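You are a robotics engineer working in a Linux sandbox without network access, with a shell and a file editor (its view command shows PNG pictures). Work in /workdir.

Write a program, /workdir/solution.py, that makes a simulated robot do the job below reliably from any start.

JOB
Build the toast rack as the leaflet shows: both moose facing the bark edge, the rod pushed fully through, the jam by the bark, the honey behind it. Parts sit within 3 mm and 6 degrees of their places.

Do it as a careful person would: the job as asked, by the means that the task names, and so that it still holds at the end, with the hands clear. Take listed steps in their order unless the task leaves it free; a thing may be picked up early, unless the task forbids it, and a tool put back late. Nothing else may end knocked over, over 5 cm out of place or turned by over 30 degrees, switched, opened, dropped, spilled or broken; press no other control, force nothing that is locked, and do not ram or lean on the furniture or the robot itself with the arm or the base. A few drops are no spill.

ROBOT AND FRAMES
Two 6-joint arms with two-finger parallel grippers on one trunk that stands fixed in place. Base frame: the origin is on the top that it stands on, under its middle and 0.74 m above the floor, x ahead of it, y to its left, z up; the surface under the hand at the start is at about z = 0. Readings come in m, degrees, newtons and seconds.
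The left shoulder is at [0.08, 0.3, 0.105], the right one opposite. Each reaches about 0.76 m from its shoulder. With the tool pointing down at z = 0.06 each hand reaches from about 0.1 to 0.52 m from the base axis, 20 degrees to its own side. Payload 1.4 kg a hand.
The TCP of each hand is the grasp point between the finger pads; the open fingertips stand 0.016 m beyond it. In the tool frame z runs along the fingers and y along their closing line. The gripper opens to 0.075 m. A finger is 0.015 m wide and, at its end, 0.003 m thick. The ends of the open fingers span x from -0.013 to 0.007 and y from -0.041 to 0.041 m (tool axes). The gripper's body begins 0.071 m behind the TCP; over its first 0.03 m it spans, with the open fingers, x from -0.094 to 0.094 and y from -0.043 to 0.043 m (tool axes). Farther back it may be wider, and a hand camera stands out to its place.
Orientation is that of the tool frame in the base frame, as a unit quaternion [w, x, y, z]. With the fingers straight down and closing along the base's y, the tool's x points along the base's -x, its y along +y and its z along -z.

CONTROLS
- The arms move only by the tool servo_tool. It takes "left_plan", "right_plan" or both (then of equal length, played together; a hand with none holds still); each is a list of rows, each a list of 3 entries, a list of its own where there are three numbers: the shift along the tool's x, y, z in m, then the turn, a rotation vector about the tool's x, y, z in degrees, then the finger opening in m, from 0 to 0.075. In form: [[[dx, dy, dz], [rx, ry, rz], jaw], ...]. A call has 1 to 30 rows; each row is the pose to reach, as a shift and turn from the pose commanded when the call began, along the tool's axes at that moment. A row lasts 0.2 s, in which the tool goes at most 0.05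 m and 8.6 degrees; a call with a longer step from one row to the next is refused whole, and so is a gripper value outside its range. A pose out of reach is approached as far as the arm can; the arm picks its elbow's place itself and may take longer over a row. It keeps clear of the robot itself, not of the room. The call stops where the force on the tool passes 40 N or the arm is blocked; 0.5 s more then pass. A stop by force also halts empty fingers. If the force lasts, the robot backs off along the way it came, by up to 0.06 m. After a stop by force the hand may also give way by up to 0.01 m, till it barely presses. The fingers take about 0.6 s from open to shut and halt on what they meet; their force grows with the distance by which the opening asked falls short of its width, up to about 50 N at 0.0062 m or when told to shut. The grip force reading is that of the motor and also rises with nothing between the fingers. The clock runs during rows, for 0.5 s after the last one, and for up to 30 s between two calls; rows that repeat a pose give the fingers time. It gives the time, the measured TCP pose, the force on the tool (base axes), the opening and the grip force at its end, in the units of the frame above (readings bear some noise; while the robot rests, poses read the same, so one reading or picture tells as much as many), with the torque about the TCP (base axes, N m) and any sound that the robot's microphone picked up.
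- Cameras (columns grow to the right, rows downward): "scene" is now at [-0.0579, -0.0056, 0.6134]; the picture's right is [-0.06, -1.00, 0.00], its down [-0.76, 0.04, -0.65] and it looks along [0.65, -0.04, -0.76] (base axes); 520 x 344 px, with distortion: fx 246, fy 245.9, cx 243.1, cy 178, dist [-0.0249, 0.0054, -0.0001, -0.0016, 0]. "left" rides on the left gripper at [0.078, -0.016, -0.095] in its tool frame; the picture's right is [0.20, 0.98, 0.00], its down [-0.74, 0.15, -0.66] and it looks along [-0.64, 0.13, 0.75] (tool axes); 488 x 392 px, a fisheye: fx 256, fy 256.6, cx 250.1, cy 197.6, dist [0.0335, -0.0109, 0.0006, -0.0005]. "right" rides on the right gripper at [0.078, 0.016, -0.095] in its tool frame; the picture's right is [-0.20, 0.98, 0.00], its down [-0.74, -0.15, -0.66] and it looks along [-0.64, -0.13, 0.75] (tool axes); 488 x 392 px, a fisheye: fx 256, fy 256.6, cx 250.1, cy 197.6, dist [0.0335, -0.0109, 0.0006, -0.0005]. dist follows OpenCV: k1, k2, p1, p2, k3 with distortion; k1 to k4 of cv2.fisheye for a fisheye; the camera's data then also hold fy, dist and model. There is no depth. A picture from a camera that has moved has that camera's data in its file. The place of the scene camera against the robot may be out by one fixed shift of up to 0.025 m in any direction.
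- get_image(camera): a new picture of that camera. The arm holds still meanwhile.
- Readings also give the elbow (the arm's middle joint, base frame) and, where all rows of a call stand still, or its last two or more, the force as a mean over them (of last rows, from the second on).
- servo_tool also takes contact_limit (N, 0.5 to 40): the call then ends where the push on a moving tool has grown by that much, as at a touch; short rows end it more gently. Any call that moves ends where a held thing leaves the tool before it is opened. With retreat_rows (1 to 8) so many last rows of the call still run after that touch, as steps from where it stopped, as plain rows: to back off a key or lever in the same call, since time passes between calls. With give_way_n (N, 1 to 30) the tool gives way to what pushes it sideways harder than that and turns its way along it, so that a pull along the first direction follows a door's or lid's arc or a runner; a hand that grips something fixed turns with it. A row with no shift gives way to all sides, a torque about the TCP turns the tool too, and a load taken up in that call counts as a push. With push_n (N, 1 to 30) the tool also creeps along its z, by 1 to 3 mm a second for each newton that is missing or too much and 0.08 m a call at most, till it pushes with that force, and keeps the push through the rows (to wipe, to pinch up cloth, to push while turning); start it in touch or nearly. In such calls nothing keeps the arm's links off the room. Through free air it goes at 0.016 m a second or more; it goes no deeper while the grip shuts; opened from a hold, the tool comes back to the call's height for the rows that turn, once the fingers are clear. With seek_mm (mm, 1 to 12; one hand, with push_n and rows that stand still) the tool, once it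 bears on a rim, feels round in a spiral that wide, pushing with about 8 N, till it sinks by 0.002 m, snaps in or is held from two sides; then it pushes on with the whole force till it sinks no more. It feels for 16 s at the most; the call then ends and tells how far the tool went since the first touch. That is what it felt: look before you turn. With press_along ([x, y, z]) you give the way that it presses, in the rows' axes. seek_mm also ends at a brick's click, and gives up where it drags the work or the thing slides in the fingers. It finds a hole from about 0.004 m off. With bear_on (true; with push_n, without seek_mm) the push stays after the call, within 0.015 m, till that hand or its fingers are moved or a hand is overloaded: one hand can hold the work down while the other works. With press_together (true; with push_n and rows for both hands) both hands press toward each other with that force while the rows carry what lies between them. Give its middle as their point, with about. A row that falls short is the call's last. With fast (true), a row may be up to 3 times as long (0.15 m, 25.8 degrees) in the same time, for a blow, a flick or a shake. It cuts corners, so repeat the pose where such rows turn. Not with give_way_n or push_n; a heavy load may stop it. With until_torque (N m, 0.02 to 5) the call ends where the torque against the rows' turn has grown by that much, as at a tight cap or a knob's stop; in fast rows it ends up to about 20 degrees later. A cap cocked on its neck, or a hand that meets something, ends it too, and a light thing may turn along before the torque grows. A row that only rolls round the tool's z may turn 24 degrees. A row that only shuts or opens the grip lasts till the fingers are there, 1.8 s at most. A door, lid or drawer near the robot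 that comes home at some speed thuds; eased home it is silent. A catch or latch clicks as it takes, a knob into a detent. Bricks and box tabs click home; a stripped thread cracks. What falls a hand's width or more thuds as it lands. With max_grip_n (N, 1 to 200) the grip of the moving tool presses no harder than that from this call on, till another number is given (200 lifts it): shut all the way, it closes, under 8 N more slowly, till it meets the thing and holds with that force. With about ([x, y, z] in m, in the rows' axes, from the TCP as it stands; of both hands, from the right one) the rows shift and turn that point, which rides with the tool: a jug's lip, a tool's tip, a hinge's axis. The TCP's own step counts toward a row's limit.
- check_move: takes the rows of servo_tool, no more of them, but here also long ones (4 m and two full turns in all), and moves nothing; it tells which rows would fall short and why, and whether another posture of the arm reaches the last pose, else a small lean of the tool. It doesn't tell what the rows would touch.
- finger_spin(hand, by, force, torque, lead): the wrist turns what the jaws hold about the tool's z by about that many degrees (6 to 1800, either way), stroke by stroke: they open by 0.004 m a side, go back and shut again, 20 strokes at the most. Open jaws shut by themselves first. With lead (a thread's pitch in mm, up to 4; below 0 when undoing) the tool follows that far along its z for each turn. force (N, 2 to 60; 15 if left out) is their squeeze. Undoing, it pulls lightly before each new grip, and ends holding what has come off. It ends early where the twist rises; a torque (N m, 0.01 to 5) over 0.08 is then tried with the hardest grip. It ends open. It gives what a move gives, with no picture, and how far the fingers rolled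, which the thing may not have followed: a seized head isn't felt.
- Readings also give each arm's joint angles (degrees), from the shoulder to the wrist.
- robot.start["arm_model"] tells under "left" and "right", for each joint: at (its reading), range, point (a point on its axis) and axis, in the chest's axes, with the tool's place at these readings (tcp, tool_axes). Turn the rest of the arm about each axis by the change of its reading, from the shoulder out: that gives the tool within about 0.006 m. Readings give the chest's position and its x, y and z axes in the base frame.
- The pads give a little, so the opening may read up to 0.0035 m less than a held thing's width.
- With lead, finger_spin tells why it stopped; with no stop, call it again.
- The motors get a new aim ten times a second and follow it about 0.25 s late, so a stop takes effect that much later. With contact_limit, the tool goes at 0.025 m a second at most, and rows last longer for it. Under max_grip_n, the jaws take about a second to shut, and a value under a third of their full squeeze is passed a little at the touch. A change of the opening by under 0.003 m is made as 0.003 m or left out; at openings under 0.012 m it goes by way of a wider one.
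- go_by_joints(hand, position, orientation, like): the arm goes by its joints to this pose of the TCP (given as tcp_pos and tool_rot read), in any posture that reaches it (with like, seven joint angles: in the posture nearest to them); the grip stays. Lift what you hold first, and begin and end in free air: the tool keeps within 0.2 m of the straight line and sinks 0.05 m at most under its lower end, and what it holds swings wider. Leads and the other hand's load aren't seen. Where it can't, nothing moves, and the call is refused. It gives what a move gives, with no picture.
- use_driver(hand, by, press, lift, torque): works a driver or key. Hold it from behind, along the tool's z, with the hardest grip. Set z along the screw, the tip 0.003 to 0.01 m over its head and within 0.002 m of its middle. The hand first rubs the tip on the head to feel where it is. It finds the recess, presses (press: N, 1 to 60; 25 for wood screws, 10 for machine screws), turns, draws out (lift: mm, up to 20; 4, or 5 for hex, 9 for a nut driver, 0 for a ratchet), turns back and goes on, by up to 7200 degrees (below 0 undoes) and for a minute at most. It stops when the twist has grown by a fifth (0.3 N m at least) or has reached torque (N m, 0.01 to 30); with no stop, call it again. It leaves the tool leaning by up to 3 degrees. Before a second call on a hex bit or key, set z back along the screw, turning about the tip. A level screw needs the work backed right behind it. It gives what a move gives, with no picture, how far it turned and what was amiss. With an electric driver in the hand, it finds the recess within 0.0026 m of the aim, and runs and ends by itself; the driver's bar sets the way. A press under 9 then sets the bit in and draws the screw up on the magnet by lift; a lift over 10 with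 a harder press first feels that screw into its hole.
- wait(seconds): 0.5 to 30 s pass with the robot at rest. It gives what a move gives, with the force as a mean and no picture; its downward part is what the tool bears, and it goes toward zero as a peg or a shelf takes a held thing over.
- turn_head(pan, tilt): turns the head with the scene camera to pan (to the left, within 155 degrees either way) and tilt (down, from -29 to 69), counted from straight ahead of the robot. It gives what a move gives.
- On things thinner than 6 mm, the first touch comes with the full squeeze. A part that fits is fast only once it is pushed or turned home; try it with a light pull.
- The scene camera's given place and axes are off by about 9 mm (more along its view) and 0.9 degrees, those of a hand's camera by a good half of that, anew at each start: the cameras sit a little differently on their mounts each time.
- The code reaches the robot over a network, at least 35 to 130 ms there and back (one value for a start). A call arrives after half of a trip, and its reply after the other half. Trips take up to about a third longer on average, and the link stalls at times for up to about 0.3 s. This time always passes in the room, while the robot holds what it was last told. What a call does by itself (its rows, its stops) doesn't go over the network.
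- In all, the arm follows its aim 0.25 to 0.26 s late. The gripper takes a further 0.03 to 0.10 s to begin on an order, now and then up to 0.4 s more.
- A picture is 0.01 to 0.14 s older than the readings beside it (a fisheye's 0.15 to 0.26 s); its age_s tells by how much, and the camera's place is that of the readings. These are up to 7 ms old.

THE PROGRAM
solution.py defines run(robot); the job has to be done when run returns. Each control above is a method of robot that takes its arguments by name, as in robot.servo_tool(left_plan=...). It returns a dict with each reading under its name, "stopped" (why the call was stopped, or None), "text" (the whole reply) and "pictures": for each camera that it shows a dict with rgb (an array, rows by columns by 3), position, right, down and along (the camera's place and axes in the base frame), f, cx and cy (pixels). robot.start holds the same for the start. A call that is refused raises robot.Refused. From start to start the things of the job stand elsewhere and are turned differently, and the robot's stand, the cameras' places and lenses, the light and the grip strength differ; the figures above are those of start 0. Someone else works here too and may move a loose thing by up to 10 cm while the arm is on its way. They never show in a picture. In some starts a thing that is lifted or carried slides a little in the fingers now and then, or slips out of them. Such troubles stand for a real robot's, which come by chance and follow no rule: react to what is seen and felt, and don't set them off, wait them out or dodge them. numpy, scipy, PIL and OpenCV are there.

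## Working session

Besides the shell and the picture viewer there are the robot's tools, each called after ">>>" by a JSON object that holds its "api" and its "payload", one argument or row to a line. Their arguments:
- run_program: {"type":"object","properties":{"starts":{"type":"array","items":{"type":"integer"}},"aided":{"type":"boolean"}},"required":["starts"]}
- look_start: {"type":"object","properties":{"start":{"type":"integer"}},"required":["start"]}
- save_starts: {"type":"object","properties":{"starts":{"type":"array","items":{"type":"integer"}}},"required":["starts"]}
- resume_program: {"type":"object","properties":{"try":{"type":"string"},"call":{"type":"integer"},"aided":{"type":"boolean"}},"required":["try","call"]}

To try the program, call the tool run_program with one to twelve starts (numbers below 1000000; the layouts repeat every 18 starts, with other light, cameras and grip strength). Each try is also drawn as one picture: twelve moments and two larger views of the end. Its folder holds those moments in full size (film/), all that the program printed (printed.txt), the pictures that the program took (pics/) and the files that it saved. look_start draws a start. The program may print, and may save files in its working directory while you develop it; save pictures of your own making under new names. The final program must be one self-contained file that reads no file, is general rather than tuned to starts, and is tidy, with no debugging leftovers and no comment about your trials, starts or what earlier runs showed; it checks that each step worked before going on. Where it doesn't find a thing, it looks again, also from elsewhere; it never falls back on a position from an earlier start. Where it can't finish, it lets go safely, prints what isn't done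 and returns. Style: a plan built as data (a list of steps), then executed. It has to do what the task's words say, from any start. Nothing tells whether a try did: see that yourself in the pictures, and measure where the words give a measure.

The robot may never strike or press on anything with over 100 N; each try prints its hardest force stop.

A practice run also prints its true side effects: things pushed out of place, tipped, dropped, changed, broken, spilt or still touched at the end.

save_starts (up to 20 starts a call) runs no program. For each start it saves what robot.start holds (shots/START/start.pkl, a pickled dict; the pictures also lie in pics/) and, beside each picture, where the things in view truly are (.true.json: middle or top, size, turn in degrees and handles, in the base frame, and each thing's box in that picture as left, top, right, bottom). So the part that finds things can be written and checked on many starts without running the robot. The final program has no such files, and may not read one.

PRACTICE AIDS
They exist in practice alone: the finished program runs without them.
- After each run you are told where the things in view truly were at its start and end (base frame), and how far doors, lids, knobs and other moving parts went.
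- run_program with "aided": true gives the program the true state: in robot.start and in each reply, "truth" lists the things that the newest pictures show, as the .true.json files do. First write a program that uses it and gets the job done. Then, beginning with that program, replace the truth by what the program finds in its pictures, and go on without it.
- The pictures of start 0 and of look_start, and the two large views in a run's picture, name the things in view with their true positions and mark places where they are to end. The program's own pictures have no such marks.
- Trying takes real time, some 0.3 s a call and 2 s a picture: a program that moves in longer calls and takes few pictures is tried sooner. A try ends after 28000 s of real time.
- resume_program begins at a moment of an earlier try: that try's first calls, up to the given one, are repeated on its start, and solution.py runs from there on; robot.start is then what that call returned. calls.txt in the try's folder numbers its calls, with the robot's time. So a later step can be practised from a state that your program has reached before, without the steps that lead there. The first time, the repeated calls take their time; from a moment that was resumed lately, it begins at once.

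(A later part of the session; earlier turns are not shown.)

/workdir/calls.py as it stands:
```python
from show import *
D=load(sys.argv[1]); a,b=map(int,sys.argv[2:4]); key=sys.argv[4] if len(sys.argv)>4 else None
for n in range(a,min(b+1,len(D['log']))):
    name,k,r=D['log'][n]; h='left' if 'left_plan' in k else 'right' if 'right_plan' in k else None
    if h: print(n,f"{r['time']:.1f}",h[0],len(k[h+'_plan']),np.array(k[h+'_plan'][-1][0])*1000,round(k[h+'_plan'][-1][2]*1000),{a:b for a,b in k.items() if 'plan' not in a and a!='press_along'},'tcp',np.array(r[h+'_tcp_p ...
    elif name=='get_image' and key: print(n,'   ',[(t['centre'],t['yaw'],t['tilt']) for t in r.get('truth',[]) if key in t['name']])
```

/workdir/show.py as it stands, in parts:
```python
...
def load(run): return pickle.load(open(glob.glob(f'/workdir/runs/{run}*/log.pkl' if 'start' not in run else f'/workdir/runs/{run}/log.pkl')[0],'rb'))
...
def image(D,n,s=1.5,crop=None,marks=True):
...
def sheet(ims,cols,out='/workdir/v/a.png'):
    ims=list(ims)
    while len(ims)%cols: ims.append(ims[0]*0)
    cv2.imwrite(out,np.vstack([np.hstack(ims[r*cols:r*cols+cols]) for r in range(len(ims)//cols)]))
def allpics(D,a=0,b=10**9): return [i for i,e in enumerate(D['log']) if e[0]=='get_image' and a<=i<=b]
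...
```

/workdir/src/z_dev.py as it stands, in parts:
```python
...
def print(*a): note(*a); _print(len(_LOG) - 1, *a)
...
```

>>> {"api": "run_program", "payload": {
  "starts": [44,45,46,47,48,49,50,51,52,53,54,55]
}}

```text
start 44: the program ran to its end; ended at 651 s after 429 calls; force stops 0; side effects: none; picture: runs/021_start44/film.png
truly, at the start (base frame, m): slotted maple block middle [0.347, 0.022, 0.017], turned -93.0 degrees; moose end panel middle [0.34, 0.348, 0.065], turned -90.0 degrees; small fir divider middle [0.323, -0.201, 0.058], turned -86.0 degrees; medium fir divider middle [0.408, -0.195, 0.068], turned -86.0 degrees; tall fir divider middle [0.425, 0.232, 0.078], turned -90.0 degrees; medium fir divider middle [0.415, -0.311, 0.068], turned -86.0 degrees; small fir divider middle [0.331, -0.316, 0.058], turned -86.0 degrees; moose end panel middle [0.34, 0.232, 0.065], turned -90.0 degrees; brass tie rod middle [0.228, -0.265, 0.027], turned -86.0 degrees; mini honey jar middle [0.17, 0.143, 0.025], turned 77.0 degrees; moose parts board middle [0.335, 0.29, 0.013], turned -90.0 degrees; fir parts board middle [0.322, -0.259, 0.014], turned -86.0 degrees; leaflet middle [0.598, 0.026, 0.133], turned -87.0 degrees; cracker pack middle [0.28, -0.637, 0.011], turned -88.0 degrees; marshmallow pack middle [0.18, -0.653, 0.012], turned -94.0 degrees
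truly, at the end (base frame, m): slotted maple block middle [0.347, 0.022, 0.017], turned -93.0 degrees; moose end panel middle [0.351, 0.065, 0.073], turned -3.0 degrees; small fir divider middle [0.343, -0.065, 0.066], turned 177.0 degrees; medium fir divider middle [0.345, -0.039, 0.076], turned 177.0 degrees; tall fir divider middle [0.346, -0.013, 0.086], turned 177.0 degrees; medium fir divider middle [0.348, 0.013, 0.076], turned -3.0 degrees; small fir divider middle [0.349, 0.038, 0.066], turned -3.0 degrees; moose end panel middle [0.342, -0.091, 0.073], turned -3.0 degrees; brass tie rod middle [0.346, -0.019, 0.044], turned -94.0 degrees; mini jam jar middle [0.324, 0.12, 0.045], turned 158.0 degrees; mini honey jar middle [0.382, 0.117, 0.045], turned 152.0 degrees; fir parts board middle [0.322, -0.259, 0.014], turned -86.0 degrees; moose parts board middle [0.335, 0.29, 0.013], turned -90.0 degrees; cracker pack middle [0.28, -0.637, 0.011], turned -88.0 degrees; marshmallow pack middle [0.18, -0.653, 0.012], turned -94.0 degrees; milk chocolate middle [0.095, -0.655, 0.008], turned -87.0 degrees
429 The toast rack is built.
cpu 50 calls 430 time 651

start 45: the program ran to its end; ended at 1090 s after 740 calls; force stops 0; side effects: none; picture: runs/021_start45/film.png
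truly, at the start (base frame, m): slotted maple block middle [0.339, 0.203, 0.017], turned -97.0 degrees; moose end panel middle [0.327, 0.557, 0.065], turned -93.0 degrees; small fir divider middle [0.355, -0.02, 0.058], turned -92.0 degrees; medium fir divider middle [0.44, -0.023, 0.068], turned -92.0 degrees; tall fir divider middle [0.405, 0.436, 0.078], turned -93.0 degrees; medium fir divider middle [0.436, -0.139, 0.068], turned -92.0 degrees; small fir divider middle [0.351, -0.135, 0.058], turned -92.0 degrees; moose end panel middle [0.32, 0.441, 0.065], turned -93.0 degrees; brass tie rod middle [0.254, -0.073, 0.027], turned -92.0 degrees; mini jam jar middle [0.195, 0.64, 0.029], turned -146.0 degrees; mini honey jar middle [0.202, 0.415, 0.035], turned 132.0 degrees; moose parts board middle [0.319, 0.499, 0.013], turned -93.0 degrees; cracker pack middle [0.28, -0.437, 0.011], turned -88.0 degrees; fir parts board middle [0.348, -0.077, 0.014], turned -92.0 degrees; marshmallow pack middle [0.18, -0.453, 0.012], turned -94.0 degrees; brown pizza box left lid wing middle [0.383, -0.562, 0.002], turned to 0.0 degrees (shut 90.0, open 0.0)
truly, at the end (base frame, m): slotted maple block middle [0.337, 0.202, 0.017], turned -102.0 degrees; moose end panel middle [0.327, 0.557, 0.065], turned -93.0 degrees; small fir divider middle [0.196, 0.071, 0.049], turned 168.0 degrees; medium fir divider middle [0.44, -0.023, 0.068], turned -92.0 degrees; tall fir divider middle [0.405, 0.436, 0.078], turned -93.0 degrees; medium fir divider middle [0.436, -0.139, 0.068], turned -92.0 degrees; small fir divider middle [0.351, -0.135, 0.058], turned -92.0 degrees; moose end panel middle [0.347, 0.244, 0.073], turned -12.0 degrees; brass tie rod middle [0.254, -0.073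, 0.027], turned -92.0 degrees; mini honey jar middle [0.202, 0.415, 0.035], turned 132.0 degrees; cracker pack middle [0.28, -0.437, 0.011], turned -88.0 degrees; marshmallow pack middle [0.18, -0.453, 0.012], turned -94.0 degrees; moose parts board middle [0.319, 0.499, 0.013], turned -93.0 degrees; brown pizza box left back ear middle [0.276, -0.552, 0.002], turned to 0.0 degrees (shut 90.0, open 0.0); milk chocolate middle [0.095, -0.455, 0.008], turned -87.0 degrees; brown pizza box left lid wing middle [0.383, -0.562, 0.002], turned to 0.0 degrees (shut 90.0, open 0.0)
truly, parts that move: brown pizza box left lid wing turns from 90 (shut) to 0 (open) degrees: 0 at the start, 0 to 0 on the way, 0 at the end; brown pizza box left back ear turns from 90 (shut) to 0 (open) degrees: 0 at the start, 0 to 0 on the way, 0 at the end; brown pizza box left side turns from 90 (shut) to 0 (open) degrees: 0 at the start, 0 to 0 on the way, 0 at the end
120 Setback at 'set a small fir into slot 2': the first small fir slipped out of the left hand
147 Setback at 'set a small fir into slot 2': the fingers missed the first small fir
177 Setback at 'set a small fir into slot 2': the fingers missed the first small fir
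211 Setback at 'set a small fir into slot 2': the first small fir was not where it had been
238 Setback at 'set a small fir into slot 2': the fingers missed the first small fir
252 Setback at 'set a small fir into slot 2': the fingers missed the first small fir
290 Setback at 'set a small fir into slot 2': the first small fir was not where it had been
393 Setback at 'set a small fir into slot 2': the block was not where it had been
540 Setback at 'set a small fir into slot 2': the first small fir did not go in
686 Setback at 'set a small fir into slot 2': the first small fir did not go in
723 Setback at 'set a small fir into slot 2': the left hand met something on its way
734 Setback at 'set a small fir into slot 2': the left hand met something on its way
740 Not done: set a small fir into slot 2; set a small fir into slot 6; set a medium fir into slot 3; set a medium fir into slot 5; set the tall fir into slot 4; set a moose into slot 7, facing the bark; thread the rod through the panels; push the rod home; set the jam into the well by the bark; set the honey into the well behind it; look the rack over; take the hands away
cpu 72 calls 741 time 1090

start 46: the program ran to its end; ended at 1051 s after 644 calls; force stops 0; side effects: none; picture: runs/021_start46/film.png
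truly, at the start (base frame, m): slotted maple block middle [0.343, 0.008, 0.017], turned -72.0 degrees; moose end panel middle [0.357, 0.348, 0.065], turned -91.0 degrees; small fir divider middle [0.353, -0.216, 0.058], turned -88.0 degrees; medium fir divider middle [0.438, -0.213, 0.068], turned -88.0 degrees; tall fir divider middle [0.439, 0.23, 0.078], turned -91.0 degrees; medium fir divider middle [0.442, -0.329, 0.068], turned -88.0 degrees; small fir divider middle [0.358, -0.332, 0.058], turned -88.0 degrees; moose end panel middle [0.354, 0.232, 0.065], turned -91.0 degrees; brass tie rod middle [0.256, -0.278, 0.027], turned -88.0 degrees; mini honey jar middle [0.273, 0.407, 0.035], turned -129.0 degrees; fir parts board middle [0.35, -0.274, 0.014], turned -88.0 degrees; moose parts board middle [0.351, 0.291, 0.013], turned -91.0 degrees; leaflet middle [0.599, 0.009, 0.133], turned -88.0 degrees; cracker pack middle [0.28, -0.637, 0.011], turned -88.0 degrees; marshmallow pack middle [0.18, -0.653, 0.012], turned -94.0 degrees
truly, at the end (base frame, m): slotted maple block middle [0.343, 0.008, 0.017], turned -72.0 degrees; moose end panel middle [0.331, 0.048, 0.073], turned 18.0 degrees; small fir divider middle [0.371, -0.075, 0.066], turned -162.0 degrees; medium fir divider middle [0.363, -0.05, 0.076], turned -163.0 degrees; tall fir divider middle [0.355, -0.025, 0.086], turned -162.0 degrees; medium fir divider middle [0.347, -0.001, 0.076], turned 18.0 degrees; small fir divider middle [0.339, 0.023, 0.066], turned 18.0 degrees; moose end panel middle [0.379, -0.1, 0.073], turned 18.0 degrees; brass tie rod middle [0.357, -0.032, 0.044], turned -72.0 degrees; mini jam jar middle [0.287, 0.092, 0.045], turned -122.0 degrees; mini honey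 jar middle [0.342, 0.11, 0.045], turned -101.0 degrees; moose parts board middle [0.351, 0.291, 0.013], turned -91.0 degrees; fir parts board middle [0.35, -0.274, 0.014], turned -88.0 degrees; cracker pack middle [0.28, -0.637, 0.011], turned -88.0 degrees; marshmallow pack middle [0.18, -0.653, 0.012], turned -94.0 degrees; milk chocolate middle [0.095, -0.655, 0.008], turned -87.0 degrees
truly, parts that move: brown pizza box left front ear turns from 90 (shut) to 0 (open) degrees: -0 at the start, -0 to -0 on the way, -0 at the end; brown pizza box left side turns from 90 (shut) to 0 (open) degrees: 0 at the start, 0 to 0 on the way, 0 at the end; brown pizza box left lid wing turns from 90 (shut) to 0 (open) degrees: 0 at the start, 0 to 0 on the way, 0 at the end; brown pizza box left back ear turns from 90 (shut) to 0 (open) degrees: 0 at the start, 0 to 0 on the way, 0 at the end
220 Setback at 'find the parts': the honey was not found
543 Setback at 'set the jam into the well by the bark': the fingers missed the jam
644 The toast rack is built.
cpu 89 calls 645 time 1050

start 47: the program ran to its end; ended at 455 s after 284 calls; force stops 0; side effects: toast moose0 is still touched; picture: runs/021_start47/film.png
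truly, at the start (base frame, m): slotted maple block middle [0.315, 0.115, 0.017], turned -90.0 degrees; moose end panel middle [0.33, 0.454, 0.065], turned -89.0 degrees; small fir divider middle [0.332, -0.11, 0.058], turned -83.0 degrees; medium fir divider middle [0.416, -0.1, 0.068], turned -83.0 degrees; tall fir divider middle [0.417, 0.34, 0.078], turned -89.0 degrees; medium fir divider middle [0.43, -0.215, 0.068], turned -83.0 degrees; small fir divider middle [0.346, -0.225, 0.058], turned -83.0 degrees; moose end panel middle [0.332, 0.338, 0.065], turned -89.0 degrees; brass tie rod middle [0.24, -0.179, 0.027], turned -83.0 degrees; mini jam jar middle [0.212, 0.242, 0.025], turned 87.0 degrees; mini honey jar middle [0.474, 0.379, 0.029], turned 134.0 degrees; moose parts board middle [0.326, 0.396, 0.013], turned -89.0 degrees; fir parts board middle [0.334, -0.168, 0.014], turned -83.0 degrees; cracker pack middle [0.28, -0.537, 0.011], turned -88.0 degrees; marshmallow pack middle [0.18, -0.553, 0.012], turned -94.0 degrees; brown pizza box left lid wing middle [0.383, -0.662, 0.002], turned to 0.0 degrees (shut 90.0, open 0.0)
truly, at the end (base frame, m): slotted maple block middle [0.315, 0.115, 0.017], turned -90.0 degrees; moose end panel middle [0.333, -0.113, 0.083], turned 97.0 degrees; small fir divider middle [0.316, 0.131, 0.066], turned 0.0 degrees; medium fir divider middle [0.317, 0.105, 0.076], turned 0.0 degrees; tall fir divider middle [0.316, 0.08, 0.086], turned 180.0 degrees; medium fir divider middle [0.316, 0.054, 0.076], turned 0.0 degrees; small fir divider middle [0.316, 0.027, 0.066], turned 179.0 degrees; moose end panel middle [0.316, 0.157, 0.073], turned -1.0 degrees; brass tie rod middle [0.24, -0.179, 0.027], turned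 -83.0 degrees; mini jam jar middle [0.212, 0.242, 0.025], turned 87.0 degrees; mini honey jar middle [0.474, 0.379, 0.029], turned 134.0 degrees; fir parts board middle [0.334, -0.168, 0.014], turned -83.0 degrees; leaflet middle [0.609, 0.074, 0.133], turned -93.0 degrees; cracker pack middle [0.28, -0.537, 0.011], turned -88.0 degrees; marshmallow pack middle [0.18, -0.553, 0.012], turned -94.0 degrees; milk chocolate middle [0.095, -0.555, 0.008], turned -87.0 degrees
truly, parts that move: brown pizza box left lid wing turns from 90 (shut) to 0 (open) degrees: 0 at the start, 0 to 0 on the way, 0 at the end; brown pizza box left back ear turns from 90 (shut) to 0 (open) degrees: 0 at the start, 0 to 0 on the way, 0 at the end
284 Setback at 'set a moose into slot 7, facing the bark': the right hand found no clear way
  r = _umath_linalg.det(a, signature=signature)
  builder.recover()
    ~~~~~~~~~~~~~~~^^
  File "solution.py", line 2114, in _recover
    def _recover(j): _dump(j, 'trouble'); _rec(j)
                                          ~~~~^^^
  File "solution.py", line 1970, in recover
    self.withdraw(hand)
    ~~~~~~~~~~~~~^^^^^^
  File "solution.py", line 1465, in withdraw
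    self.slide(hand, self.way_out(hand, self.belief.pose(hand)), speed=50)
    ~~~~~~~~~~^^^^^^^^^^^^^^^^^^^^^^^^^^^^^^^^^^^^^^^^^^^^^^^^^^^^^^^^^^^^
  File "solution.py", line 1098, in slide
    start, twist = poses[-1], to_twist(inv(poses[-1]) @ goal)
                              ~~~~~~~~^^^^^^^^^^^^^^^^^^^^^^^
  File "solution.py", line 58, in to_twist
    return np.concatenate([pose[..., :3, 3], Rotation.from_matrix(pose[..., :3, :3]).as_rotvec()], -1)
                                             ~~~~~~~~~~~~~~~~~~~~^^^^^^^^^^^^^^^^^^^
  File "scipy/spatial/transform/_rotation.pyx", line 1159, in scipy.spatial.transform._rotation.Rotation.from_matrix
    u, s, vh = gufunc(a, signature=signature)
               ~~~~~~^^^^^^^^^^^^^^^^^^^^^^^^
    raise LinAlgError("SVD did not converge")
numpy.linalg.LinAlgError: SVD did not converge

cpu 49 calls 285 time 454

start 48: the program ran to its end; ended at 1355 s after 860 calls; force stops 0; side effects: none; picture: runs/021_start48/film.png
truly, at the start (base frame, m): slotted maple block middle [0.336, 0.046, 0.017], turned -94.0 degrees; moose end panel middle [0.34, 0.398, 0.065], turned -90.0 degrees; small fir divider middle [0.34, -0.164, 0.058], turned -90.0 degrees; medium fir divider middle [0.425, -0.164, 0.068], turned -90.0 degrees; tall fir divider middle [0.425, 0.282, 0.078], turned -90.0 degrees; medium fir divider middle [0.425, -0.28, 0.068], turned -90.0 degrees; small fir divider middle [0.34, -0.28, 0.058], turned -90.0 degrees; moose end panel middle [0.34, 0.282, 0.065], turned -90.0 degrees; brass tie rod middle [0.241, -0.222, 0.027], turned -90.0 degrees; mini jam jar middle [0.146, 0.177, 0.025], turned 58.0 degrees; mini honey jar middle [0.46, 0.187, 0.025], turned 160.0 degrees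; moose parts board middle [0.335, 0.34, 0.013], turned -90.0 degrees; fir parts board middle [0.335, -0.222, 0.014], turned -90.0 degrees; leaflet middle [0.615, 0.052, 0.133], turned -92.0 degrees; cracker pack middle [0.28, -0.587, 0.011], turned -88.0 degrees; marshmallow pack middle [0.18, -0.603, 0.012], turned -94.0 degrees
truly, at the end (base frame, m): slotted maple block middle [0.335, 0.046, 0.017], turned -94.0 degrees; moose end panel middle [0.34, 0.088, 0.073], turned -5.0 degrees; small fir divider middle [0.33, -0.041, 0.066], turned 176.0 degrees; medium fir divider middle [0.332, -0.015, 0.076], turned 175.0 degrees; tall fir divider middle [0.334, 0.011, 0.086], turned 176.0 degrees; medium fir divider middle [0.336, 0.037, 0.076], turned 176.0 degrees; small fir divider middle [0.338, 0.063, 0.066], turned 175.0 degrees; moose end panel middle [0.328, -0.067, 0.073], turned -4.0 degrees; brass tie rod middle [0.334, 0.005, 0.044], turned -95.0 degrees; mini jam jar middle [0.316, 0.146, 0.045], turned 113.0 degrees; mini honey jar middle [0.374, 0.142, 0.045], turned -74.0 degrees; moose parts board middle [0.335, 0.34, 0.013], turned -90.0 degrees; fir parts board middle [0.335, -0.222, 0.014], turned -90.0 degrees; cracker pack middle [0.28, -0.587, 0.011], turned -88.0 degrees; marshmallow pack middle [0.18, -0.603, 0.012], turned -94.0 degrees; milk chocolate middle [0.095, -0.605, 0.008], turned -87.0 degrees
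truly, parts that move: brown pizza box left back ear turns from 90 (shut) to 0 (open) degrees: 0 at the start, 0 to 0 on the way, 0 at the end
436 Setback at 'set a moose into slot 7, facing the bark': the second moose did not go in
528 Setback at 'set a moose into slot 7, facing the bark': the right hand found no clear way
533 Setback at 'set a moose into slot 7, facing the bark': the right hand found no clear way
538 Setback at 'set a moose into slot 7, facing the bark': the right hand found no clear way
543 Setback at 'set a moose into slot 7, facing the bark': the right hand found no clear way
548 Setback at 'set a moose into slot 7, facing the bark': the right hand found no clear way
553 Setback at 'set a moose into slot 7, facing the bark': the right hand found no clear way
558 Setback at 'set a moose into slot 7, facing the bark': the right hand found no clear way
661 Setback at 'set a moose into slot 7, facing the bark': the second moose does not stand right
860 The toast rack is built.
cpu 104 calls 861 time 1355

start 49: the program ran to its end; ended at 773 s after 494 calls; force stops 0; side effects: none; picture: runs/021_start49/film.png
truly, at the start (base frame, m): slotted maple block middle [0.332, 0.011, 0.017], turned -64.0 degrees; moose end panel middle [0.34, 0.351, 0.065], turned -90.0 degrees; small fir divider middle [0.33, -0.216, 0.058], turned -86.0 degrees; medium fir divider middle [0.415, -0.21, 0.068], turned -86.0 degrees; tall fir divider middle [0.426, 0.235, 0.078], turned -90.0 degrees; medium fir divider middle [0.422, -0.326, 0.068], turned -86.0 degrees; small fir divider middle [0.337, -0.331, 0.058], turned -86.0 degrees; moose end panel middle [0.341, 0.235, 0.065], turned -90.0 degrees; brass tie rod middle [0.235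, -0.28, 0.027], turned -86.0 degrees; mini jam jar middle [0.264, 0.204, 0.035], turned -145.0 degrees; mini honey jar middle [0.383, 0.31, 0.035], turned -177.0 degrees; moose parts board middle [0.336, 0.293, 0.013], turned -90.0 degrees; fir parts board middle [0.329, -0.274, 0.014], turned -86.0 degrees; leaflet middle [0.6, 0.004, 0.133], turned -95.0 degrees; cracker pack middle [0.28, -0.637, 0.011], turned -88.0 degrees; marshmallow pack middle [0.18, -0.653, 0.012], turned -94.0 degrees
truly, at the end (base frame, m): slotted maple block middle [0.332, 0.011, 0.017], turned -64.0 degrees; moose end panel middle [0.314, 0.05, 0.073], turned 26.0 degrees; small fir divider middle [0.37, -0.067, 0.066], turned -154.0 degrees; medium fir divider middle [0.359, -0.043, 0.076], turned -154.0 degrees; tall fir divider middle [0.348, -0.02, 0.086], turned -154.0 degrees; medium fir divider middle [0.337, 0.004, 0.076], turned 26.0 degrees; small fir divider middle [0.325, 0.027, 0.066], turned 26.0 degrees; moose end panel middle [0.381, -0.09, 0.073], turned 26.0 degrees; brass tie rod middle [0.351, -0.025, 0.044], turned -64.0 degrees; mini jam jar middle [0.264, 0.087, 0.045], turned -6.0 degrees; mini honey jar middle [0.317, 0.112, 0.045], turned 147.0 degrees; moose parts board middle [0.336, 0.293, 0.013], turned -90.0 degrees; fir parts board middle [0.329, -0.274, 0.014], turned -86.0 degrees; cracker pack middle [0.28, -0.637, 0.011], turned -88.0 degrees; marshmallow pack middle [0.18, -0.653, 0.012], turned -94.0 degrees; milk chocolate middle [0.095, -0.655, 0.008], turned -87.0 degrees
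387 Setback at 'set the jam into the well by the bark': the jam slipped out of the left hand
414 Setback at 'set the jam into the well by the bark': the jam slipped out of the left hand
494 The toast rack is built.
cpu 61 calls 495 time 773

start 50: the program ran to its end; ended at 691 s after 434 calls; force stops 0; side effects: none; picture: runs/021_start50/film.png
truly, at the start (base frame, m): slotted maple block middle [0.338, 0.009, 0.017], turned -88.0 degrees; moose end panel middle [0.34, 0.348, 0.065], turned -90.0 degrees; small fir divider middle [0.342, -0.211, 0.058], turned -90.0 degrees; medium fir divider middle [0.427, -0.21, 0.068], turned -90.0 degrees; tall fir divider middle [0.425, 0.232, 0.078], turned -90.0 degrees; medium fir divider middle [0.427, -0.326, 0.068], turned -90.0 degrees; small fir divider middle [0.342, -0.327, 0.058], turned -90.0 degrees; moose end panel middle [0.34, 0.232, 0.065], turned -90.0 degrees; brass tie rod middle [0.243, -0.269, 0.027], turned -90.0 degrees; mini jam jar middle [0.265, 0.391, 0.035], turned -41.0 degrees; mini honey jar middle [0.209, 0.074, 0.025], turned 106.0 degrees; moose parts board middle [0.335, 0.29, 0.013], turned -90.0 degrees; fir parts board middle [0.337, -0.269, 0.014], turned -90.0 degrees; leaflet middle [0.611, -0.012, 0.133], turned -90.0 degrees; cracker pack middle [0.28, -0.637, 0.011], turned -88.0 degrees; marshmallow pack middle [0.18, -0.653, 0.012], turned -94.0 degrees
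truly, at the end (base frame, m): slotted maple block middle [0.338, 0.009, 0.017], turned -88.0 degrees; moose end panel middle [0.338, 0.051, 0.073], turned 2.0 degrees; small fir divider middle [0.343, -0.078, 0.066], turned -178.0 degrees; medium fir divider middle [0.342, -0.052, 0.076], turned -178.0 degrees; tall fir divider middle [0.341, -0.026, 0.086], turned -178.0 degrees; medium fir divider middle [0.34, 0.0, 0.076], turned 2.0 degrees; small fir divider middle [0.339, 0.026, 0.066], turned 3.0 degrees; moose end panel middle [0.344, -0.104, 0.073], turned 2.0 degrees; brass tie rod middle [0.341, -0.033, 0.044], turned -88.0 degrees; mini jam jar middle [0.306, 0.105, 0.045], turned -91.0 degrees; mini honey jar middle [0.365, 0.108, 0.045], turned -56.0 degrees; fir parts board middle [0.337, -0.269, 0.014], turned -90.0 degrees; moose parts board middle [0.335, 0.29, 0.013], turned -90.0 degrees; cracker pack middle [0.28, -0.637, 0.011], turned -88.0 degrees; marshmallow pack middle [0.18, -0.653, 0.012], turned -94.0 degrees
434 The toast rack is built.
cpu 51 calls 435 time 691

start 51: the program ran to its end; ended at 779 s after 492 calls; force stops 0; side effects: none; picture: runs/021_start51/film.png
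truly, at the start (base frame, m): slotted maple block middle [0.306, 0.121, 0.017], turned -87.0 degrees; moose end panel middle [0.34, 0.448, 0.065], turned -90.0 degrees; small fir divider middle [0.324, -0.11, 0.058], turned -100.0 degrees; medium fir divider middle [0.408, -0.124, 0.068], turned -100.0 degrees; tall fir divider middle [0.425, 0.332, 0.078], turned -90.0 degrees; medium fir divider middle [0.388, -0.239, 0.068], turned -100.0 degrees; small fir divider middle [0.305, -0.224, 0.058], turned -100.0 degrees; moose end panel middle [0.34, 0.332, 0.065], turned -90.0 degrees; brass tie rod middle [0.216, -0.151, 0.027], turned -100.0 degrees; mini jam jar middle [0.36, 0.538, 0.025], turned -35.0 degrees; mini honey jar middle [0.458, 0.158, 0.025], turned 33.0 degrees; moose parts board middle [0.335, 0.39, 0.013], turned -90.0 degrees; fir parts board middle [0.309, -0.166, 0.014], turned -100.0 degrees; cracker pack middle [0.28, -0.537, 0.011], turned -88.0 degrees; leaflet middle [0.614, 0.075, 0.133], turned -92.0 degrees; marshmallow pack middle [0.18, -0.553, 0.012], turned -94.0 degrees
truly, at the end (base frame, m): slotted maple block middle [0.306, 0.121, 0.017], turned -87.0 degrees; moose end panel middle [0.313, 0.008, 0.073], turned 3.0 degrees; small fir divider middle [0.307, 0.137, 0.066], turned 2.0 degrees; medium fir divider middle [0.31, 0.059, 0.076], turned -177.0 degrees; tall fir divider middle [0.309, 0.085, 0.086], turned -177.0 degrees; medium fir divider middle [0.308, 0.111, 0.076], turned -177.0 degrees; small fir divider middle [0.311, 0.033, 0.066], turned -177.0 degrees; moose end panel middle [0.306, 0.163, 0.073], turned 2.0 degrees; brass tie rod middle [0.309, 0.08, 0.044], turned -88.0 degrees; mini jam jar middle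 [0.275, 0.217, 0.045], turned -2.0 degrees; mini honey jar middle [0.331, 0.22, 0.045], turned 46.0 degrees; moose parts board middle [0.335, 0.39, 0.013], turned -90.0 degrees; cracker pack middle [0.28, -0.537, 0.011], turned -88.0 degrees; marshmallow pack middle [0.18, -0.553, 0.012], turned -94.0 degrees; fir parts board middle [0.309, -0.166, 0.014], turned -100.0 degrees; milk chocolate middle [0.095, -0.555, 0.008], turned -87.0 degrees
truly, parts that move: brown pizza box left lid wing turns from 90 (shut) to 0 (open) degrees: 0 at the start, 0 to 0 on the way, 0 at the end; brown pizza box left back ear turns from 90 (shut) to 0 (open) degrees: 0 at the start, 0 to 0 on the way, 0 at the end; brown pizza box left side turns from 90 (shut) to 0 (open) degrees: 0 at the start, 0 to 0 on the way, 0 at the end
431 Setback at 'set the jam into the well by the bark': the jam was not where it had been
492 The toast rack is built.
cpu 53 calls 493 time 779

start 52: the program ran to its end; ended at 1045 s after 680 calls; force stops 0; side effects: none; picture: runs/021_start52/film.png
truly, at the start (base frame, m): slotted maple block middle [0.338, 0.009, 0.017], turned -84.0 degrees; moose end panel middle [0.349, 0.337, 0.065], turned -90.0 degrees; small fir divider middle [0.329, -0.215, 0.058], turned -88.0 degrees; medium fir divider middle [0.414, -0.211, 0.068], turned -88.0 degrees; tall fir divider middle [0.435, 0.221, 0.078], turned -90.0 degrees; medium fir divider middle [0.419, -0.327, 0.068], turned -88.0 degrees; small fir divider middle [0.334, -0.331, 0.058], turned -88.0 degrees; moose end panel middle [0.35, 0.221, 0.065], turned -90.0 degrees; brass tie rod middle [0.233, -0.277, 0.027], turned -88.0 degrees; mini jam jar middle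 [0.298, 0.361, 0.035], turned 76.0 degrees; mini honey jar middle [0.172, 0.194, 0.022], turned -96.0 degrees; moose parts board middle [0.345, 0.279, 0.013], turned -90.0 degrees; fir parts board middle [0.327, -0.273, 0.014], turned -88.0 degrees; leaflet middle [0.605, 0.007, 0.133], turned -90.0 degrees; cracker pack middle [0.28, -0.637, 0.011], turned -88.0 degrees; marshmallow pack middle [0.18, -0.653, 0.012], turned -94.0 degrees
truly, at the end (base frame, m): slotted maple block middle [0.336, 0.009, 0.017], turned -86.0 degrees; moose end panel middle [0.333, 0.051, 0.073], turned 4.0 degrees; small fir divider middle [0.344, -0.078, 0.066], turned -176.0 degrees; medium fir divider middle [0.342, -0.052, 0.076], turned -176.0 degrees; tall fir divider middle [0.34, -0.027, 0.086], turned 4.0 degrees; medium fir divider middle [0.337, -0.001, 0.076], turned 4.0 degrees; small fir divider middle [0.336, 0.025, 0.066], turned 5.0 degrees; moose end panel middle [0.346, -0.104, 0.073], turned 4.0 degrees; brass tie rod middle [0.34, -0.032, 0.044], turned -86.0 degrees; mini jam jar middle [0.3, 0.103, 0.045], turned 77.0 degrees; mini honey jar middle [0.359, 0.109, 0.045], turned 60.0 degrees; moose parts board middle [0.345, 0.279, 0.013], turned -90.0 degrees; fir parts board middle [0.327, -0.273, 0.014], turned -88.0 degrees; cracker pack middle [0.28, -0.637, 0.011], turned -88.0 degrees; marshmallow pack middle [0.18, -0.653, 0.012], turned -94.0 degrees; milk chocolate middle [0.095, -0.655, 0.008], turned -87.0 degrees
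572 Setback at 'set the jam into the well by the bark': the jam was not where it had been
680 The toast rack is built.
cpu 71 calls 681 time 1045

start 53: the program ran to its end; ended at 807 s after 522 calls; force stops 0; side effects: none; picture: runs/021_start53/film.png
truly, at the start (base frame, m): slotted maple block middle [0.303, 0.013, 0.017], turned -92.0 degrees; moose end panel middle [0.338, 0.357, 0.065], turned -90.0 degrees; small fir divider middle [0.336, -0.209, 0.058], turned -96.0 degrees; medium fir divider middle [0.421, -0.219, 0.068], turned -96.0 degrees; tall fir divider middle [0.422, 0.241, 0.078], turned -90.0 degrees; medium fir divider middle [0.408, -0.334, 0.068], turned -96.0 degrees; small fir divider middle [0.323, -0.325, 0.058], turned -96.0 degrees; moose end panel middle [0.337, 0.241, 0.065], turned -90.0 degrees; brass tie rod middle [0.231, -0.256, 0.027], turned -96.0 degrees; mini jam jar middle [0.479, 0.292, 0.025], turned 141.0 degrees; mini honey jar middle [0.455, 0.014, 0.025], turned 64.0 degrees; moose parts board middle [0.333, 0.299, 0.013], turned -90.0 degrees; fir parts board middle [0.325, -0.267, 0.014], turned -96.0 degrees; leaflet middle [0.6, -0.003, 0.133], turned -90.0 degrees; cracker pack middle [0.28, -0.637, 0.011], turned -88.0 degrees
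truly, at the end (base frame, m): slotted maple block middle [0.303, 0.013, 0.017], turned -92.0 degrees; moose end panel middle [0.306, 0.056, 0.073], turned -2.0 degrees; small fir divider middle [0.302, -0.074, 0.066], turned 178.0 degrees; medium fir divider middle [0.303, -0.048, 0.076], turned 178.0 degrees; tall fir divider middle [0.304, -0.022, 0.086], turned 178.0 degrees; medium fir divider middle [0.305, 0.004, 0.076], turned 178.0 degrees; small fir divider middle [0.305, 0.03, 0.066], turned 178.0 degrees; moose end panel middle [0.301, -0.1, 0.073], turned -2.0 degrees; brass tie rod middle [0.303, -0.028, 0.044], turned -92.0 degrees; mini jam jar middle [0.279, 0.111, 0.045], turned 97.0 degrees; mini honey jar middle [0.337, 0.111, 0.045], turned 69.0 degrees; fir parts board middle [0.325, -0.267, 0.014], turned -96.0 degrees; moose parts board middle [0.333, 0.299, 0.013], turned -90.0 degrees; cracker pack middle [0.28, -0.637, 0.011], turned -88.0 degrees; marshmallow pack middle [0.18, -0.653, 0.012], turned -94.0 degrees; milk chocolate middle [0.095, -0.655, 0.008], turned -87.0 degrees
241 Setback at 'set a small fir into slot 6': the first small fir did not go in
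522 The toast rack is built.
cpu 52 calls 523 time 807

start 54: the program ran to its end; ended at 782 s after 490 calls; force stops 0; side effects: none; picture: runs/021_start54/film.png
truly, at the start (base frame, m): slotted maple block middle [0.34, -0.002, 0.017], turned -85.0 degrees; moose end panel middle [0.346, 0.351, 0.065], turned -87.0 degrees; small fir divider middle [0.34, -0.219, 0.058], turned -86.0 degrees; medium fir divider middle [0.425, -0.214, 0.068], turned -86.0 degrees; tall fir divider middle [0.437, 0.24, 0.078], turned -87.0 degrees; medium fir divider middle [0.432, -0.33, 0.068], turned -86.0 degrees; small fir divider middle [0.347, -0.335, 0.058], turned -86.0 degrees; moose end panel middle [0.352, 0.236, 0.065], turned -87.0 degrees; brass tie rod middle [0.244, -0.284, 0.027], turned -86.0 degrees; mini jam jar middle [0.177, 0.186, 0.025], turned -101.0 degrees; mini honey jar middle [0.299, 0.381, 0.035], turned -130.0 degrees; moose parts board middle [0.344, 0.293, 0.013], turned -87.0 degrees; fir parts board middle [0.339, -0.278, 0.014], turned -86.0 degrees; leaflet middle [0.597, 0.001, 0.133], turned -91.0 degrees; cracker pack middle [0.28, -0.637, 0.011], turned -88.0 degrees
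truly, at the end (base frame, m): slotted maple block middle [0.34, -0.002, 0.017], turned -85.0 degrees; moose end panel middle [0.337, 0.04, 0.073], turned 5.0 degrees; small fir divider middle [0.349, -0.089, 0.066], turned -175.0 degrees; medium fir divider middle [0.347, -0.063, 0.076], turned 5.0 degrees; tall fir divider middle [0.344, -0.037, 0.086], turned -175.0 degrees; medium fir divider middle [0.342, -0.011, 0.076], turned 5.0 degrees; small fir divider middle [0.34, 0.014, 0.066], turned 5.0 degrees; moose end panel middle [0.351, -0.115, 0.073], turned 5.0 degrees; brass tie rod middle [0.345, -0.047, 0.044], turned -85.0 degrees; mini jam jar middle [0.304, 0.093, 0.045], turned -35.0 degrees; mini honey jar middle [0.361, 0.097, 0.045], turned -145.0 degrees; moose parts board middle [0.344, 0.293, 0.013], turned -87.0 degrees; fir parts board middle [0.339, -0.278, 0.014], turned -86.0 degrees; cracker pack middle [0.28, -0.637, 0.011], turned -88.0 degrees; marshmallow pack middle [0.18, -0.653, 0.012], turned -94.0 degrees; milk chocolate middle [0.095, -0.655, 0.008], turned -87.0 degrees
truly, parts that move: brown pizza box left lid wing turns from 90 (shut) to 0 (open) degrees: 0 at the start, 0 to 0 on the way, 0 at the end; brown pizza box left side turns from 90 (shut) to 0 (open) degrees: 0 at the start, 0 to 0 on the way, 0 at the end; brown pizza box left back ear turns from 90 (shut) to 0 (open) degrees: 0 at the start, 0 to 0 on the way, 0 at the end
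424 Setback at 'look the rack over': a part is off its place
440 Setback at 'look the rack over': a part is off its place
456 Setback at 'look the rack over': a part is off its place
472 Setback at 'look the rack over': a part is off its place
490 The toast rack is built.
cpu 57 calls 491 time 782

start 55: the program ran to its end; ended at 2933 s after 1713 calls; force stops 0; side effects: smores leaflet was pushed out of place; picture: runs/021_start55/film.png
truly, at the start (base frame, m): slotted maple block middle [0.275, 0.168, 0.017], turned -97.0 degrees; moose end panel middle [0.283, 0.498, 0.064], turned -90.0 degrees; small fir divider middle [0.271, -0.069, 0.058], turned -96.0 degrees; medium fir divider middle [0.356, -0.078, 0.068], turned -96.0 degrees; tall fir divider middle [0.375, 0.382, 0.078], turned -90.0 degrees; medium fir divider middle [0.344, -0.193, 0.068], turned -96.0 degrees; small fir divider middle [0.259, -0.184, 0.058], turned -96.0 degrees; moose end panel middle [0.29, 0.382, 0.065], turned -90.0 degrees; brass tie rod middle [0.166, -0.116, 0.027], turned -96.0 degrees; mini jam jar middle [0.222, 0.419, 0.035], turned 60.0 degrees; mini honey jar middle [0.434, 0.419, 0.029], turned -171.0 degrees; moose parts board middle [0.285, 0.44, 0.013], turned -90.0 degrees; fir parts board middle [0.26, -0.126, 0.014], turned -96.0 degrees; cracker pack middle [0.23, -0.487, 0.011], turned -88.0 degrees; brown pizza box left lid wing middle [0.333, -0.612, 0.002], turned to 0.0 degrees (shut 90.0, open 0.0); marshmallow pack middle [0.13, -0.503, 0.012], turned -94.0 degrees
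truly, at the end (base frame, m): slotted maple block middle [0.275, 0.168, 0.017], turned -97.0 degrees; moose end panel middle [0.263, 0.056, 0.073], turned -7.0 degrees; small fir divider middle [0.266, 0.082, 0.066], turned 173.0 degrees; medium fir divider middle [0.269, 0.107, 0.076], turned -7.0 degrees; tall fir divider middle [0.273, 0.133, 0.086], turned 173.0 degrees; medium fir divider middle [0.276, 0.159, 0.076], turned -7.0 degrees; small fir divider middle [0.278, 0.185, 0.066], turned -7.0 degrees; moose end panel middle [0.282, 0.21, 0.073], turned -7.0 degrees; brass tie rod middle [0.271, 0.127, 0.044], turned -97.0 degrees; mini jam jar middle [0.259, 0.268, 0.045], turned 16.0 degrees; mini honey jar middle [0.317, 0.261, 0.045], turned -177.0 degrees; moose parts board middle [0.285, 0.44, 0.013], turned -90.0 degrees; cracker pack middle [0.23, -0.487, 0.011], turned -88.0 degrees; marshmallow pack middle [0.13, -0.503, 0.012], turned -94.0 degrees; brown pizza box left back ear middle [0.226, -0.602, 0.002], turned to 0.0 degrees (shut 90.0, open 0.0); brown pizza box left lid wing middle [0.333, -0.612, 0.002], turned to 0.0 degrees (shut 90.0, open 0.0)
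truly, parts that move: brown pizza box left lid wing turns from 90 (shut) to 0 (open) degrees: 0 at the start, 0 to 0 on the way, 0 at the end; brown pizza box left back ear turns from 90 (shut) to 0 (open) degrees: 0 at the start, 0 to 0 on the way, 0 at the end; brown pizza box left side turns from 90 (shut) to 0 (open) degrees: 0 at the start, 0 to 0 on the way, 0 at the end; brown pizza box lid flap turns from 90 (shut) to 0 (open) degrees: 0 at the start, 0 to 0 on the way, 0 at the end; brown pizza box lid turns from 90 (shut) to 0 (open) degrees: 0 at the start, 0 to 0 on the way, 0 at the end
216 Setback at 'find the parts': the honey was not found
312 Setback at 'find the parts': the honey was not found
633 Setback at 'set a moose into slot 7, facing the bark': the first moose does not stand right
1133 Setback at 'set a moose into slot 7, facing the bark': the first moose was not found
1653 Setback at 'set the jam into the well by the bark': the jam was not where it had been
1713 The toast rack is built.
cpu 426 calls 1714 time 2934
```

```bash
cd /workdir; tail -1 t10b.out; python show.py 021_start47 notes 255 284 | cut -c1-200; python calls.py 021_start47 274 284 | cut -c1-260
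```

```text
Counter({'twin': 34, 'ok': 22, 'no grip picks the rod up': 20, 'no grip picks the first medium fir up': 12, 'no grip picks the honey up': 12, 'no grip picks the second moose up': 11, 'the left hand found no clear way': 8, 'no grip picks the tall fir up': 7, 'no grip picks the jam up': 7, 'no grip picks the first small fir up': 5, 'the right hand found no clear way': 3, 'no grip picks the first moose up': 3, 'the jam did not come into a fitting grip': 2, 'the honey did not come into a fitting grip': 1})
256 # before ['first moose']
259 # at ['first moose'] [ 0.3  1.3 -1.3 -0.1 -0.2  0. ]
260 # shut 5.2
265 # way in ['fir board', 'first moose']
268 # hover 0 0 [-1.1  1.6  0.6  0.   0.3 -0.5]
271 # hover 0 0 [-1.2  0.4  0.5 -0.   0.   0. ]
274 # hover 0 0 [-0.7  0.5 -0.2 -0.1  0.1  0. ]
277 # hover 0 0 [ 0.3  0.8 -0.7  0.  -0.  -0. ]
278 # STOP 11 (left hand): the force on the tool changed by as much as  []
278 # down 10.02 [-1.7, 1.8, -0.5]
279 # STOP 5 (left hand): the force on the tool changed by as much as w []
279 # onward [ 0.3  1.2  5.5  0.   0.1 -0.1] [-2.5, 2.2, -0.3]
279 # height 5.54
284 # second opinion 0 [-0. -0.  0. -0. -0.  0.]
284 # Setback at 'set a moose into slot 7, facing the bark': the right hand found no clear way
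275 430.2 l 3 [ 0.5  0.5 -0.4] 0 {} tcp [ 334.9 -114.9  101.6] F [-0.4, -0.1, -0.2] gap 0.0052 54.8  ["left joints allow a turn about the tool's z of:[90.0, -10.0]"]
278 434.6 l 11 [ 5.1  0.4 18.7] 0 {'contact_limit': 8} tcp [ 336.1 -114.6   87.9] F [-1.7, 1.8, -0.5] gap 0.0052 54.7 stopped in row 11 (left hand): the force on the tool changed by as much as was asked; the  ["left joints allow a turn about the tool's z of:[9
279 436.3 l 5 [ 0.8 -0.2  6. ] 0 {'contact_limit': 8} tcp [ 334.8 -115.3   89.4] F [-2.5, 2.2, -0.3] gap 0.0052 54.8 stopped in row 5 (left hand): the force on the tool changed by as much as was asked; the c ["left joints allow a turn about the tool's z of:[90
280 438.2 l 6 [ -5.1   0.3 -17.9] 0 {} tcp [ 336.7 -115.2  105.6] F [0.3, -1.1, -1.0] gap 0.0052 54.7  ["left joints allow a turn about the tool's z of:[90.0, 0.0]"]
281 439.4 l 3 [ 0. -0.  0.] 0 {} tcp [ 336.4 -115.2  105.4] F [0.3, 0.9, -0.4] gap 0.0052 54.5  ["left joints allow a turn about the tool's z of:[90.0, 0.0]"]
282 453.3 r 11 [ 49.3 149.4  80.6] 13 {} tcp [ 311.1 -222.9  142.8] F [0.7, -0.2, 0.6] gap 0.0133 0.0  ["right joints allow a turn about the tool's z of:[140.0, -110.0]"]
```

```bash
cd /workdir; cat show.py calls.py replay.py; python show.py 021_start54 notes 320 490 | cut -c1-150 | grep -vE "hover|down|before|shut|way in|height| at "
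```

```text
"""show.py RUN [list A B] | [pics n1 n2 ..] """
import sys,pickle,numpy as np,cv2,glob
np.set_printoptions(precision=1,suppress=True,linewidth=220)
def load(run): return pickle.load(open(glob.glob(f'/workdir/runs/{run}*/log.pkl' if 'start' not in run else f'/workdir/runs/{run}/log.pkl')[0],'rb'))
def listing(D,a=0,b=10**9,only=None):
    for e in D['ev']:
        if a<=e['n']<=b:
            if e['kind']=='note': print(e['n'],'#',e['text'])
            elif e['kind']=='fit' and only!='notes' and not (only=='bad' and e['ok']): f=e['fit']; print(e['n'],f"p{e['pic']}",e['hand'][0],e['name'],'ok' if e['ok'] else 'NO',f[2],f"{f[3]:.2f} m{e['maha']:.0f}",f[0]*[1,1,1,57.3,57.3,57.3])
def image(D,n,s=1.5,crop=None,marks=True):
    p=list(D['log'][n][2]['pictures'].values())[0]; im=(255*(p['rgb'][:,:,::-1]/255.)**0.7).astype(np.uint8); im=cv2.resize(im,None,fx=s,fy=s,interpolation=cv2.INTER_CUBIC)
    last={}
    for e in D['ev']:
        if e['kind']=='fit' and e['pic']==n and 'px' in e: last[e['name']]=e
    for e in last.values() if marks else []:
        for x,o,f in zip(e['px'],e['off'],e['found']):
            c=((0,255,0) if e['ok'] else (0,255,255)) if f and abs(o)<.9 else (0,0,255)
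            cv2.circle(im,tuple(np.round((x+.5)*s-.5).astype(int).tolist()),1 if s>2 else 0,c,-1 if s>2 else 2)
    im=np.ascontiguousarray(im[::-1,::-1])
    if crop: im=np.ascontiguousarray(im[int(crop[1]*s):int(crop[3]*s),int(crop[0]*s):int(crop[2]*s)])
    cv2.putText(im,str(n),(5,22),0,0.7,(0,255,255),2); return im
def sheet(ims,cols,out='/workdir/v/a.png'):
    ims=list(ims)
    while len(ims)%cols: ims.append(ims[0]*0)
    cv2.imwrite(out,np.vstack([np.hstack(ims[r*cols:r*cols+cols]) for r in range(len(ims)//cols)]))
def allpics(D,a=0,b=10**9): return [i for i,e in enumerate(D['log']) if e[0]=='get_image' and a<=i<=b]
if __name__=='__main__':
    D=load(sys.argv[1]); m=sys.argv[2]; a=[int(x) for x in sys.argv[3:]]
    if m in('list','notes','bad'): listing(D,*a,only=m)
    elif m=='range': ids=allpics(D,*a); c=3 if len(ids)<=6 else 4 if len(ids)<=12 else 5; sheet([image(D,n,{3:1.2,4:.9,5:.75}[c]) for n in ids],c)
    elif m=='pics': c=min(len(a),2 if len(a)<=4 else 3); sheet([image(D,n,{1:2.5,2:1.7,3:1.2}[c]) for n in a],c)
def state(D):
    S=D['state']; print({k:(tuple(np.round(v[:3,3]).astype(int).tolist()),round(float(np.degrees(np.arctan2(v[1,0],v[0,0]))),1)) for k,v in S['poses'].items() if 'b' in k or k in('jam','honey')})
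    with np.printoptions(precision=2): print(np.hstack([S['errors']['left'],S['errors']['right']])); print({h:v*[1,1,1,57.3,57.3,57.3] for h,v in S['mounts'].items()})
from show import *
D=load(sys.argv[1]); a,b=map(int,sys.argv[2:4]); key=sys.argv[4] if len(sys.argv)>4 else None
for n in range(a,min(b+1,len(D['log']))):
    name,k,r=D['log'][n]; h='left' if 'left_plan' in k else 'right' if 'right_plan' in k else None
    if h: print(n,f"{r['time']:.1f}",h[0],len(k[h+'_plan']),np.array(k[h+'_plan'][-1][0])*1000,round(k[h+'_plan'][-1][2]*1000),{a:b for a,b in k.items() if 'plan' not in a and a!='press_along'},'tcp',np.array(r[h+'_tcp_pos'])*1000,'F',r[h+'_ft_force'],'gap',r[h+'_finger_gap'],r[h+'_finger_force'],(r['stopped'] or '')[:90],[f'{a}:{b}' for a,b in r.items() if not a.startswith(('left_','right_','chest','head')) and a not in('time','text','stopped','pictures','truth')])
    elif name=='get_image' and key: print(n,'   ',[(t['centre'],t['yaw'],t['tilt']) for t in r.get('truth',[]) if key in t['name']])
"""replay.py RUN a b camera key... -> solution.py that repeats calls a+1..b and prints the truth after each move"""
import sys; from show import *
D=load(sys.argv[1]); a,b=map(int,sys.argv[2:4])
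def plain(x): return [plain(v) for v in x] if isinstance(x,(list,tuple,np.ndarray)) else {k:plain(v) for k,v in x.items()} if isinstance(x,dict) else x.item() if isinstance(x,np.generic) else x
calls=[(i,D['log'][i][0],plain(D['log'][i][1])) for i in range(a+1,b+1) if D['log'][i][0]!='get_image']
open('solution.py','w').write(f'''CALLS={calls!r}
def run(robot):
    for i,name,k in CALLS:
        r=getattr(robot,name)(**k)
        if name=='wait': continue
        T=robot.get_image(camera={sys.argv[4]!r})['truth']
        print(i,bool(r['stopped']),*[([round(c*1000) for c in t['centre']],t['yaw'],t['tilt'],round(t['foot_top_z'][0]*1000)) for t in T if any(w in t['name'] for w in {sys.argv[5:]!r})])
''')
330 # helper ['block', 'rod', 'block', 'rod']
333 # rod [-0.4  2.8 -1.8 -0.9 -0.   0.1]
336 # rod [ 0.3 -0.   0.5 -0.  -0.2 -0.1]
340 # rod 20 19.72 [0.2, -0.7, -1.7]
343 # rod 50 50.7 [0.7, -0.2, -1.7]
346 # rod 82 82.22 [-0.7, 0.0, -0.4]
349 # rod 115 116.06 [0.2, -0.5, -0.4]
353 # left ['rod'] [ -0.   -0.  -56.3  -0.1   0.4  -0. ]
361 # push 0.0 [ 1.7  1.3 -2.5]
366 # pushed ['rod'] [-0.6  0.8  4.  -0.1 -0.1 -0. ]
369 # pushed ['rod', 'block'] [-0.6  0.7  4.  -0.1 -0.1 -0. ]
369 # take jam 0.8 left [ 0.  0. 20.] [ 0. -0. -1.] 42.6 block
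390 # placed jam ['jam'] [ 0.8  0.1 -1.2  0.5  1.3  0. ]
390 # take honey 0.8 left [ 0.  0. 20.] [ 0.  0. -1.] 42.6 block
406 # STOP 7 (left hand): the force on the tool changed by as much as w []
407 # onward [-0.5 -0.3 -1.1 -0.1 -0.2  0.1] [0.6, -0.5, 2.8]
411 # placed honey ['honey'] [ 0.6 -0.4 -1.8 -1.2  1.1 -0. ]
424 # inspect {'first moose': 4, 'second moose': 4, 'tall fir': 4, 'first small fir': 4, 'second small fir': 4, 'first medium fir': 4, 'second medium 
440 # inspect {'first moose': 4, 'second moose': 4, 'tall fir': 4, 'first small fir': 3, 'second small fir': 3, 'first medium fir': 3, 'second medium 
456 # inspect {'first moose': 4, 'second moose': 4, 'tall fir': 3, 'first small fir': 4, 'second small fir': 3, 'first medium fir': 3, 'second medium 
472 # inspect {'first moose': 4, 'second moose': 4, 'tall fir': 4, 'first small fir': 4, 'second small fir': 3, 'first medium fir': 3, 'second medium 
488 # inspect {'first moose': 4, 'second moose': 3, 'tall fir': 4, 'first small fir': 4, 'second small fir': 4, 'first medium fir': 3, 'second medium 
490 # The toast rack is built.
```

```bash
cd /workdir; python show.py 021_start54 list 361 369 | grep -E "rod|block"; python - <<'EOF'
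from show import *
D=load('021_start54'); print(allpics(D,362,370))
ims=[]
for n in allpics(D,362,370):
    e=[e for e in D['ev'] if e['kind']=='fit' and e['pic']==n and e['name']=='rod'][0]; c=np.array([488,392])-np.median(e['px'],0); c=np.clip(c,(80,60),(408,332))
    crop=(c[0]-80,c[1]-60,c[0]+80,c[1]+60); ims+=[cv2.resize(image(D,n,4,crop,m),(640,480)) for m in (False,True)]
sheet(ims,2)
EOF
```

```text
366 p366 r block NO 11 0.92 m1 [-1.3  0.5 -0.1 -0.   0.   0.4]
366 p366 r rod ok 19 0.61 m2 [-0.7  1.   4.4 -0.3 -0.4  0.1]
366 # pushed ['rod'] [-0.6  0.8  4.  -0.1 -0.1 -0. ]
369 p369 r block ok 36 0.77 m4 [ 0.7 -1.2  0.1  0.1 -0.  -0.2]
369 p369 r rod NO 0 0.00 m0 [0. 0. 0. 0. 0. 0.]
369 # pushed ['rod', 'block'] [-0.6  0.7  4.  -0.1 -0.1 -0. ]
369 # take jam 0.8 left [ 0.  0. 20.] [ 0. -0. -1.] 42.6 block
[366, 369]
```

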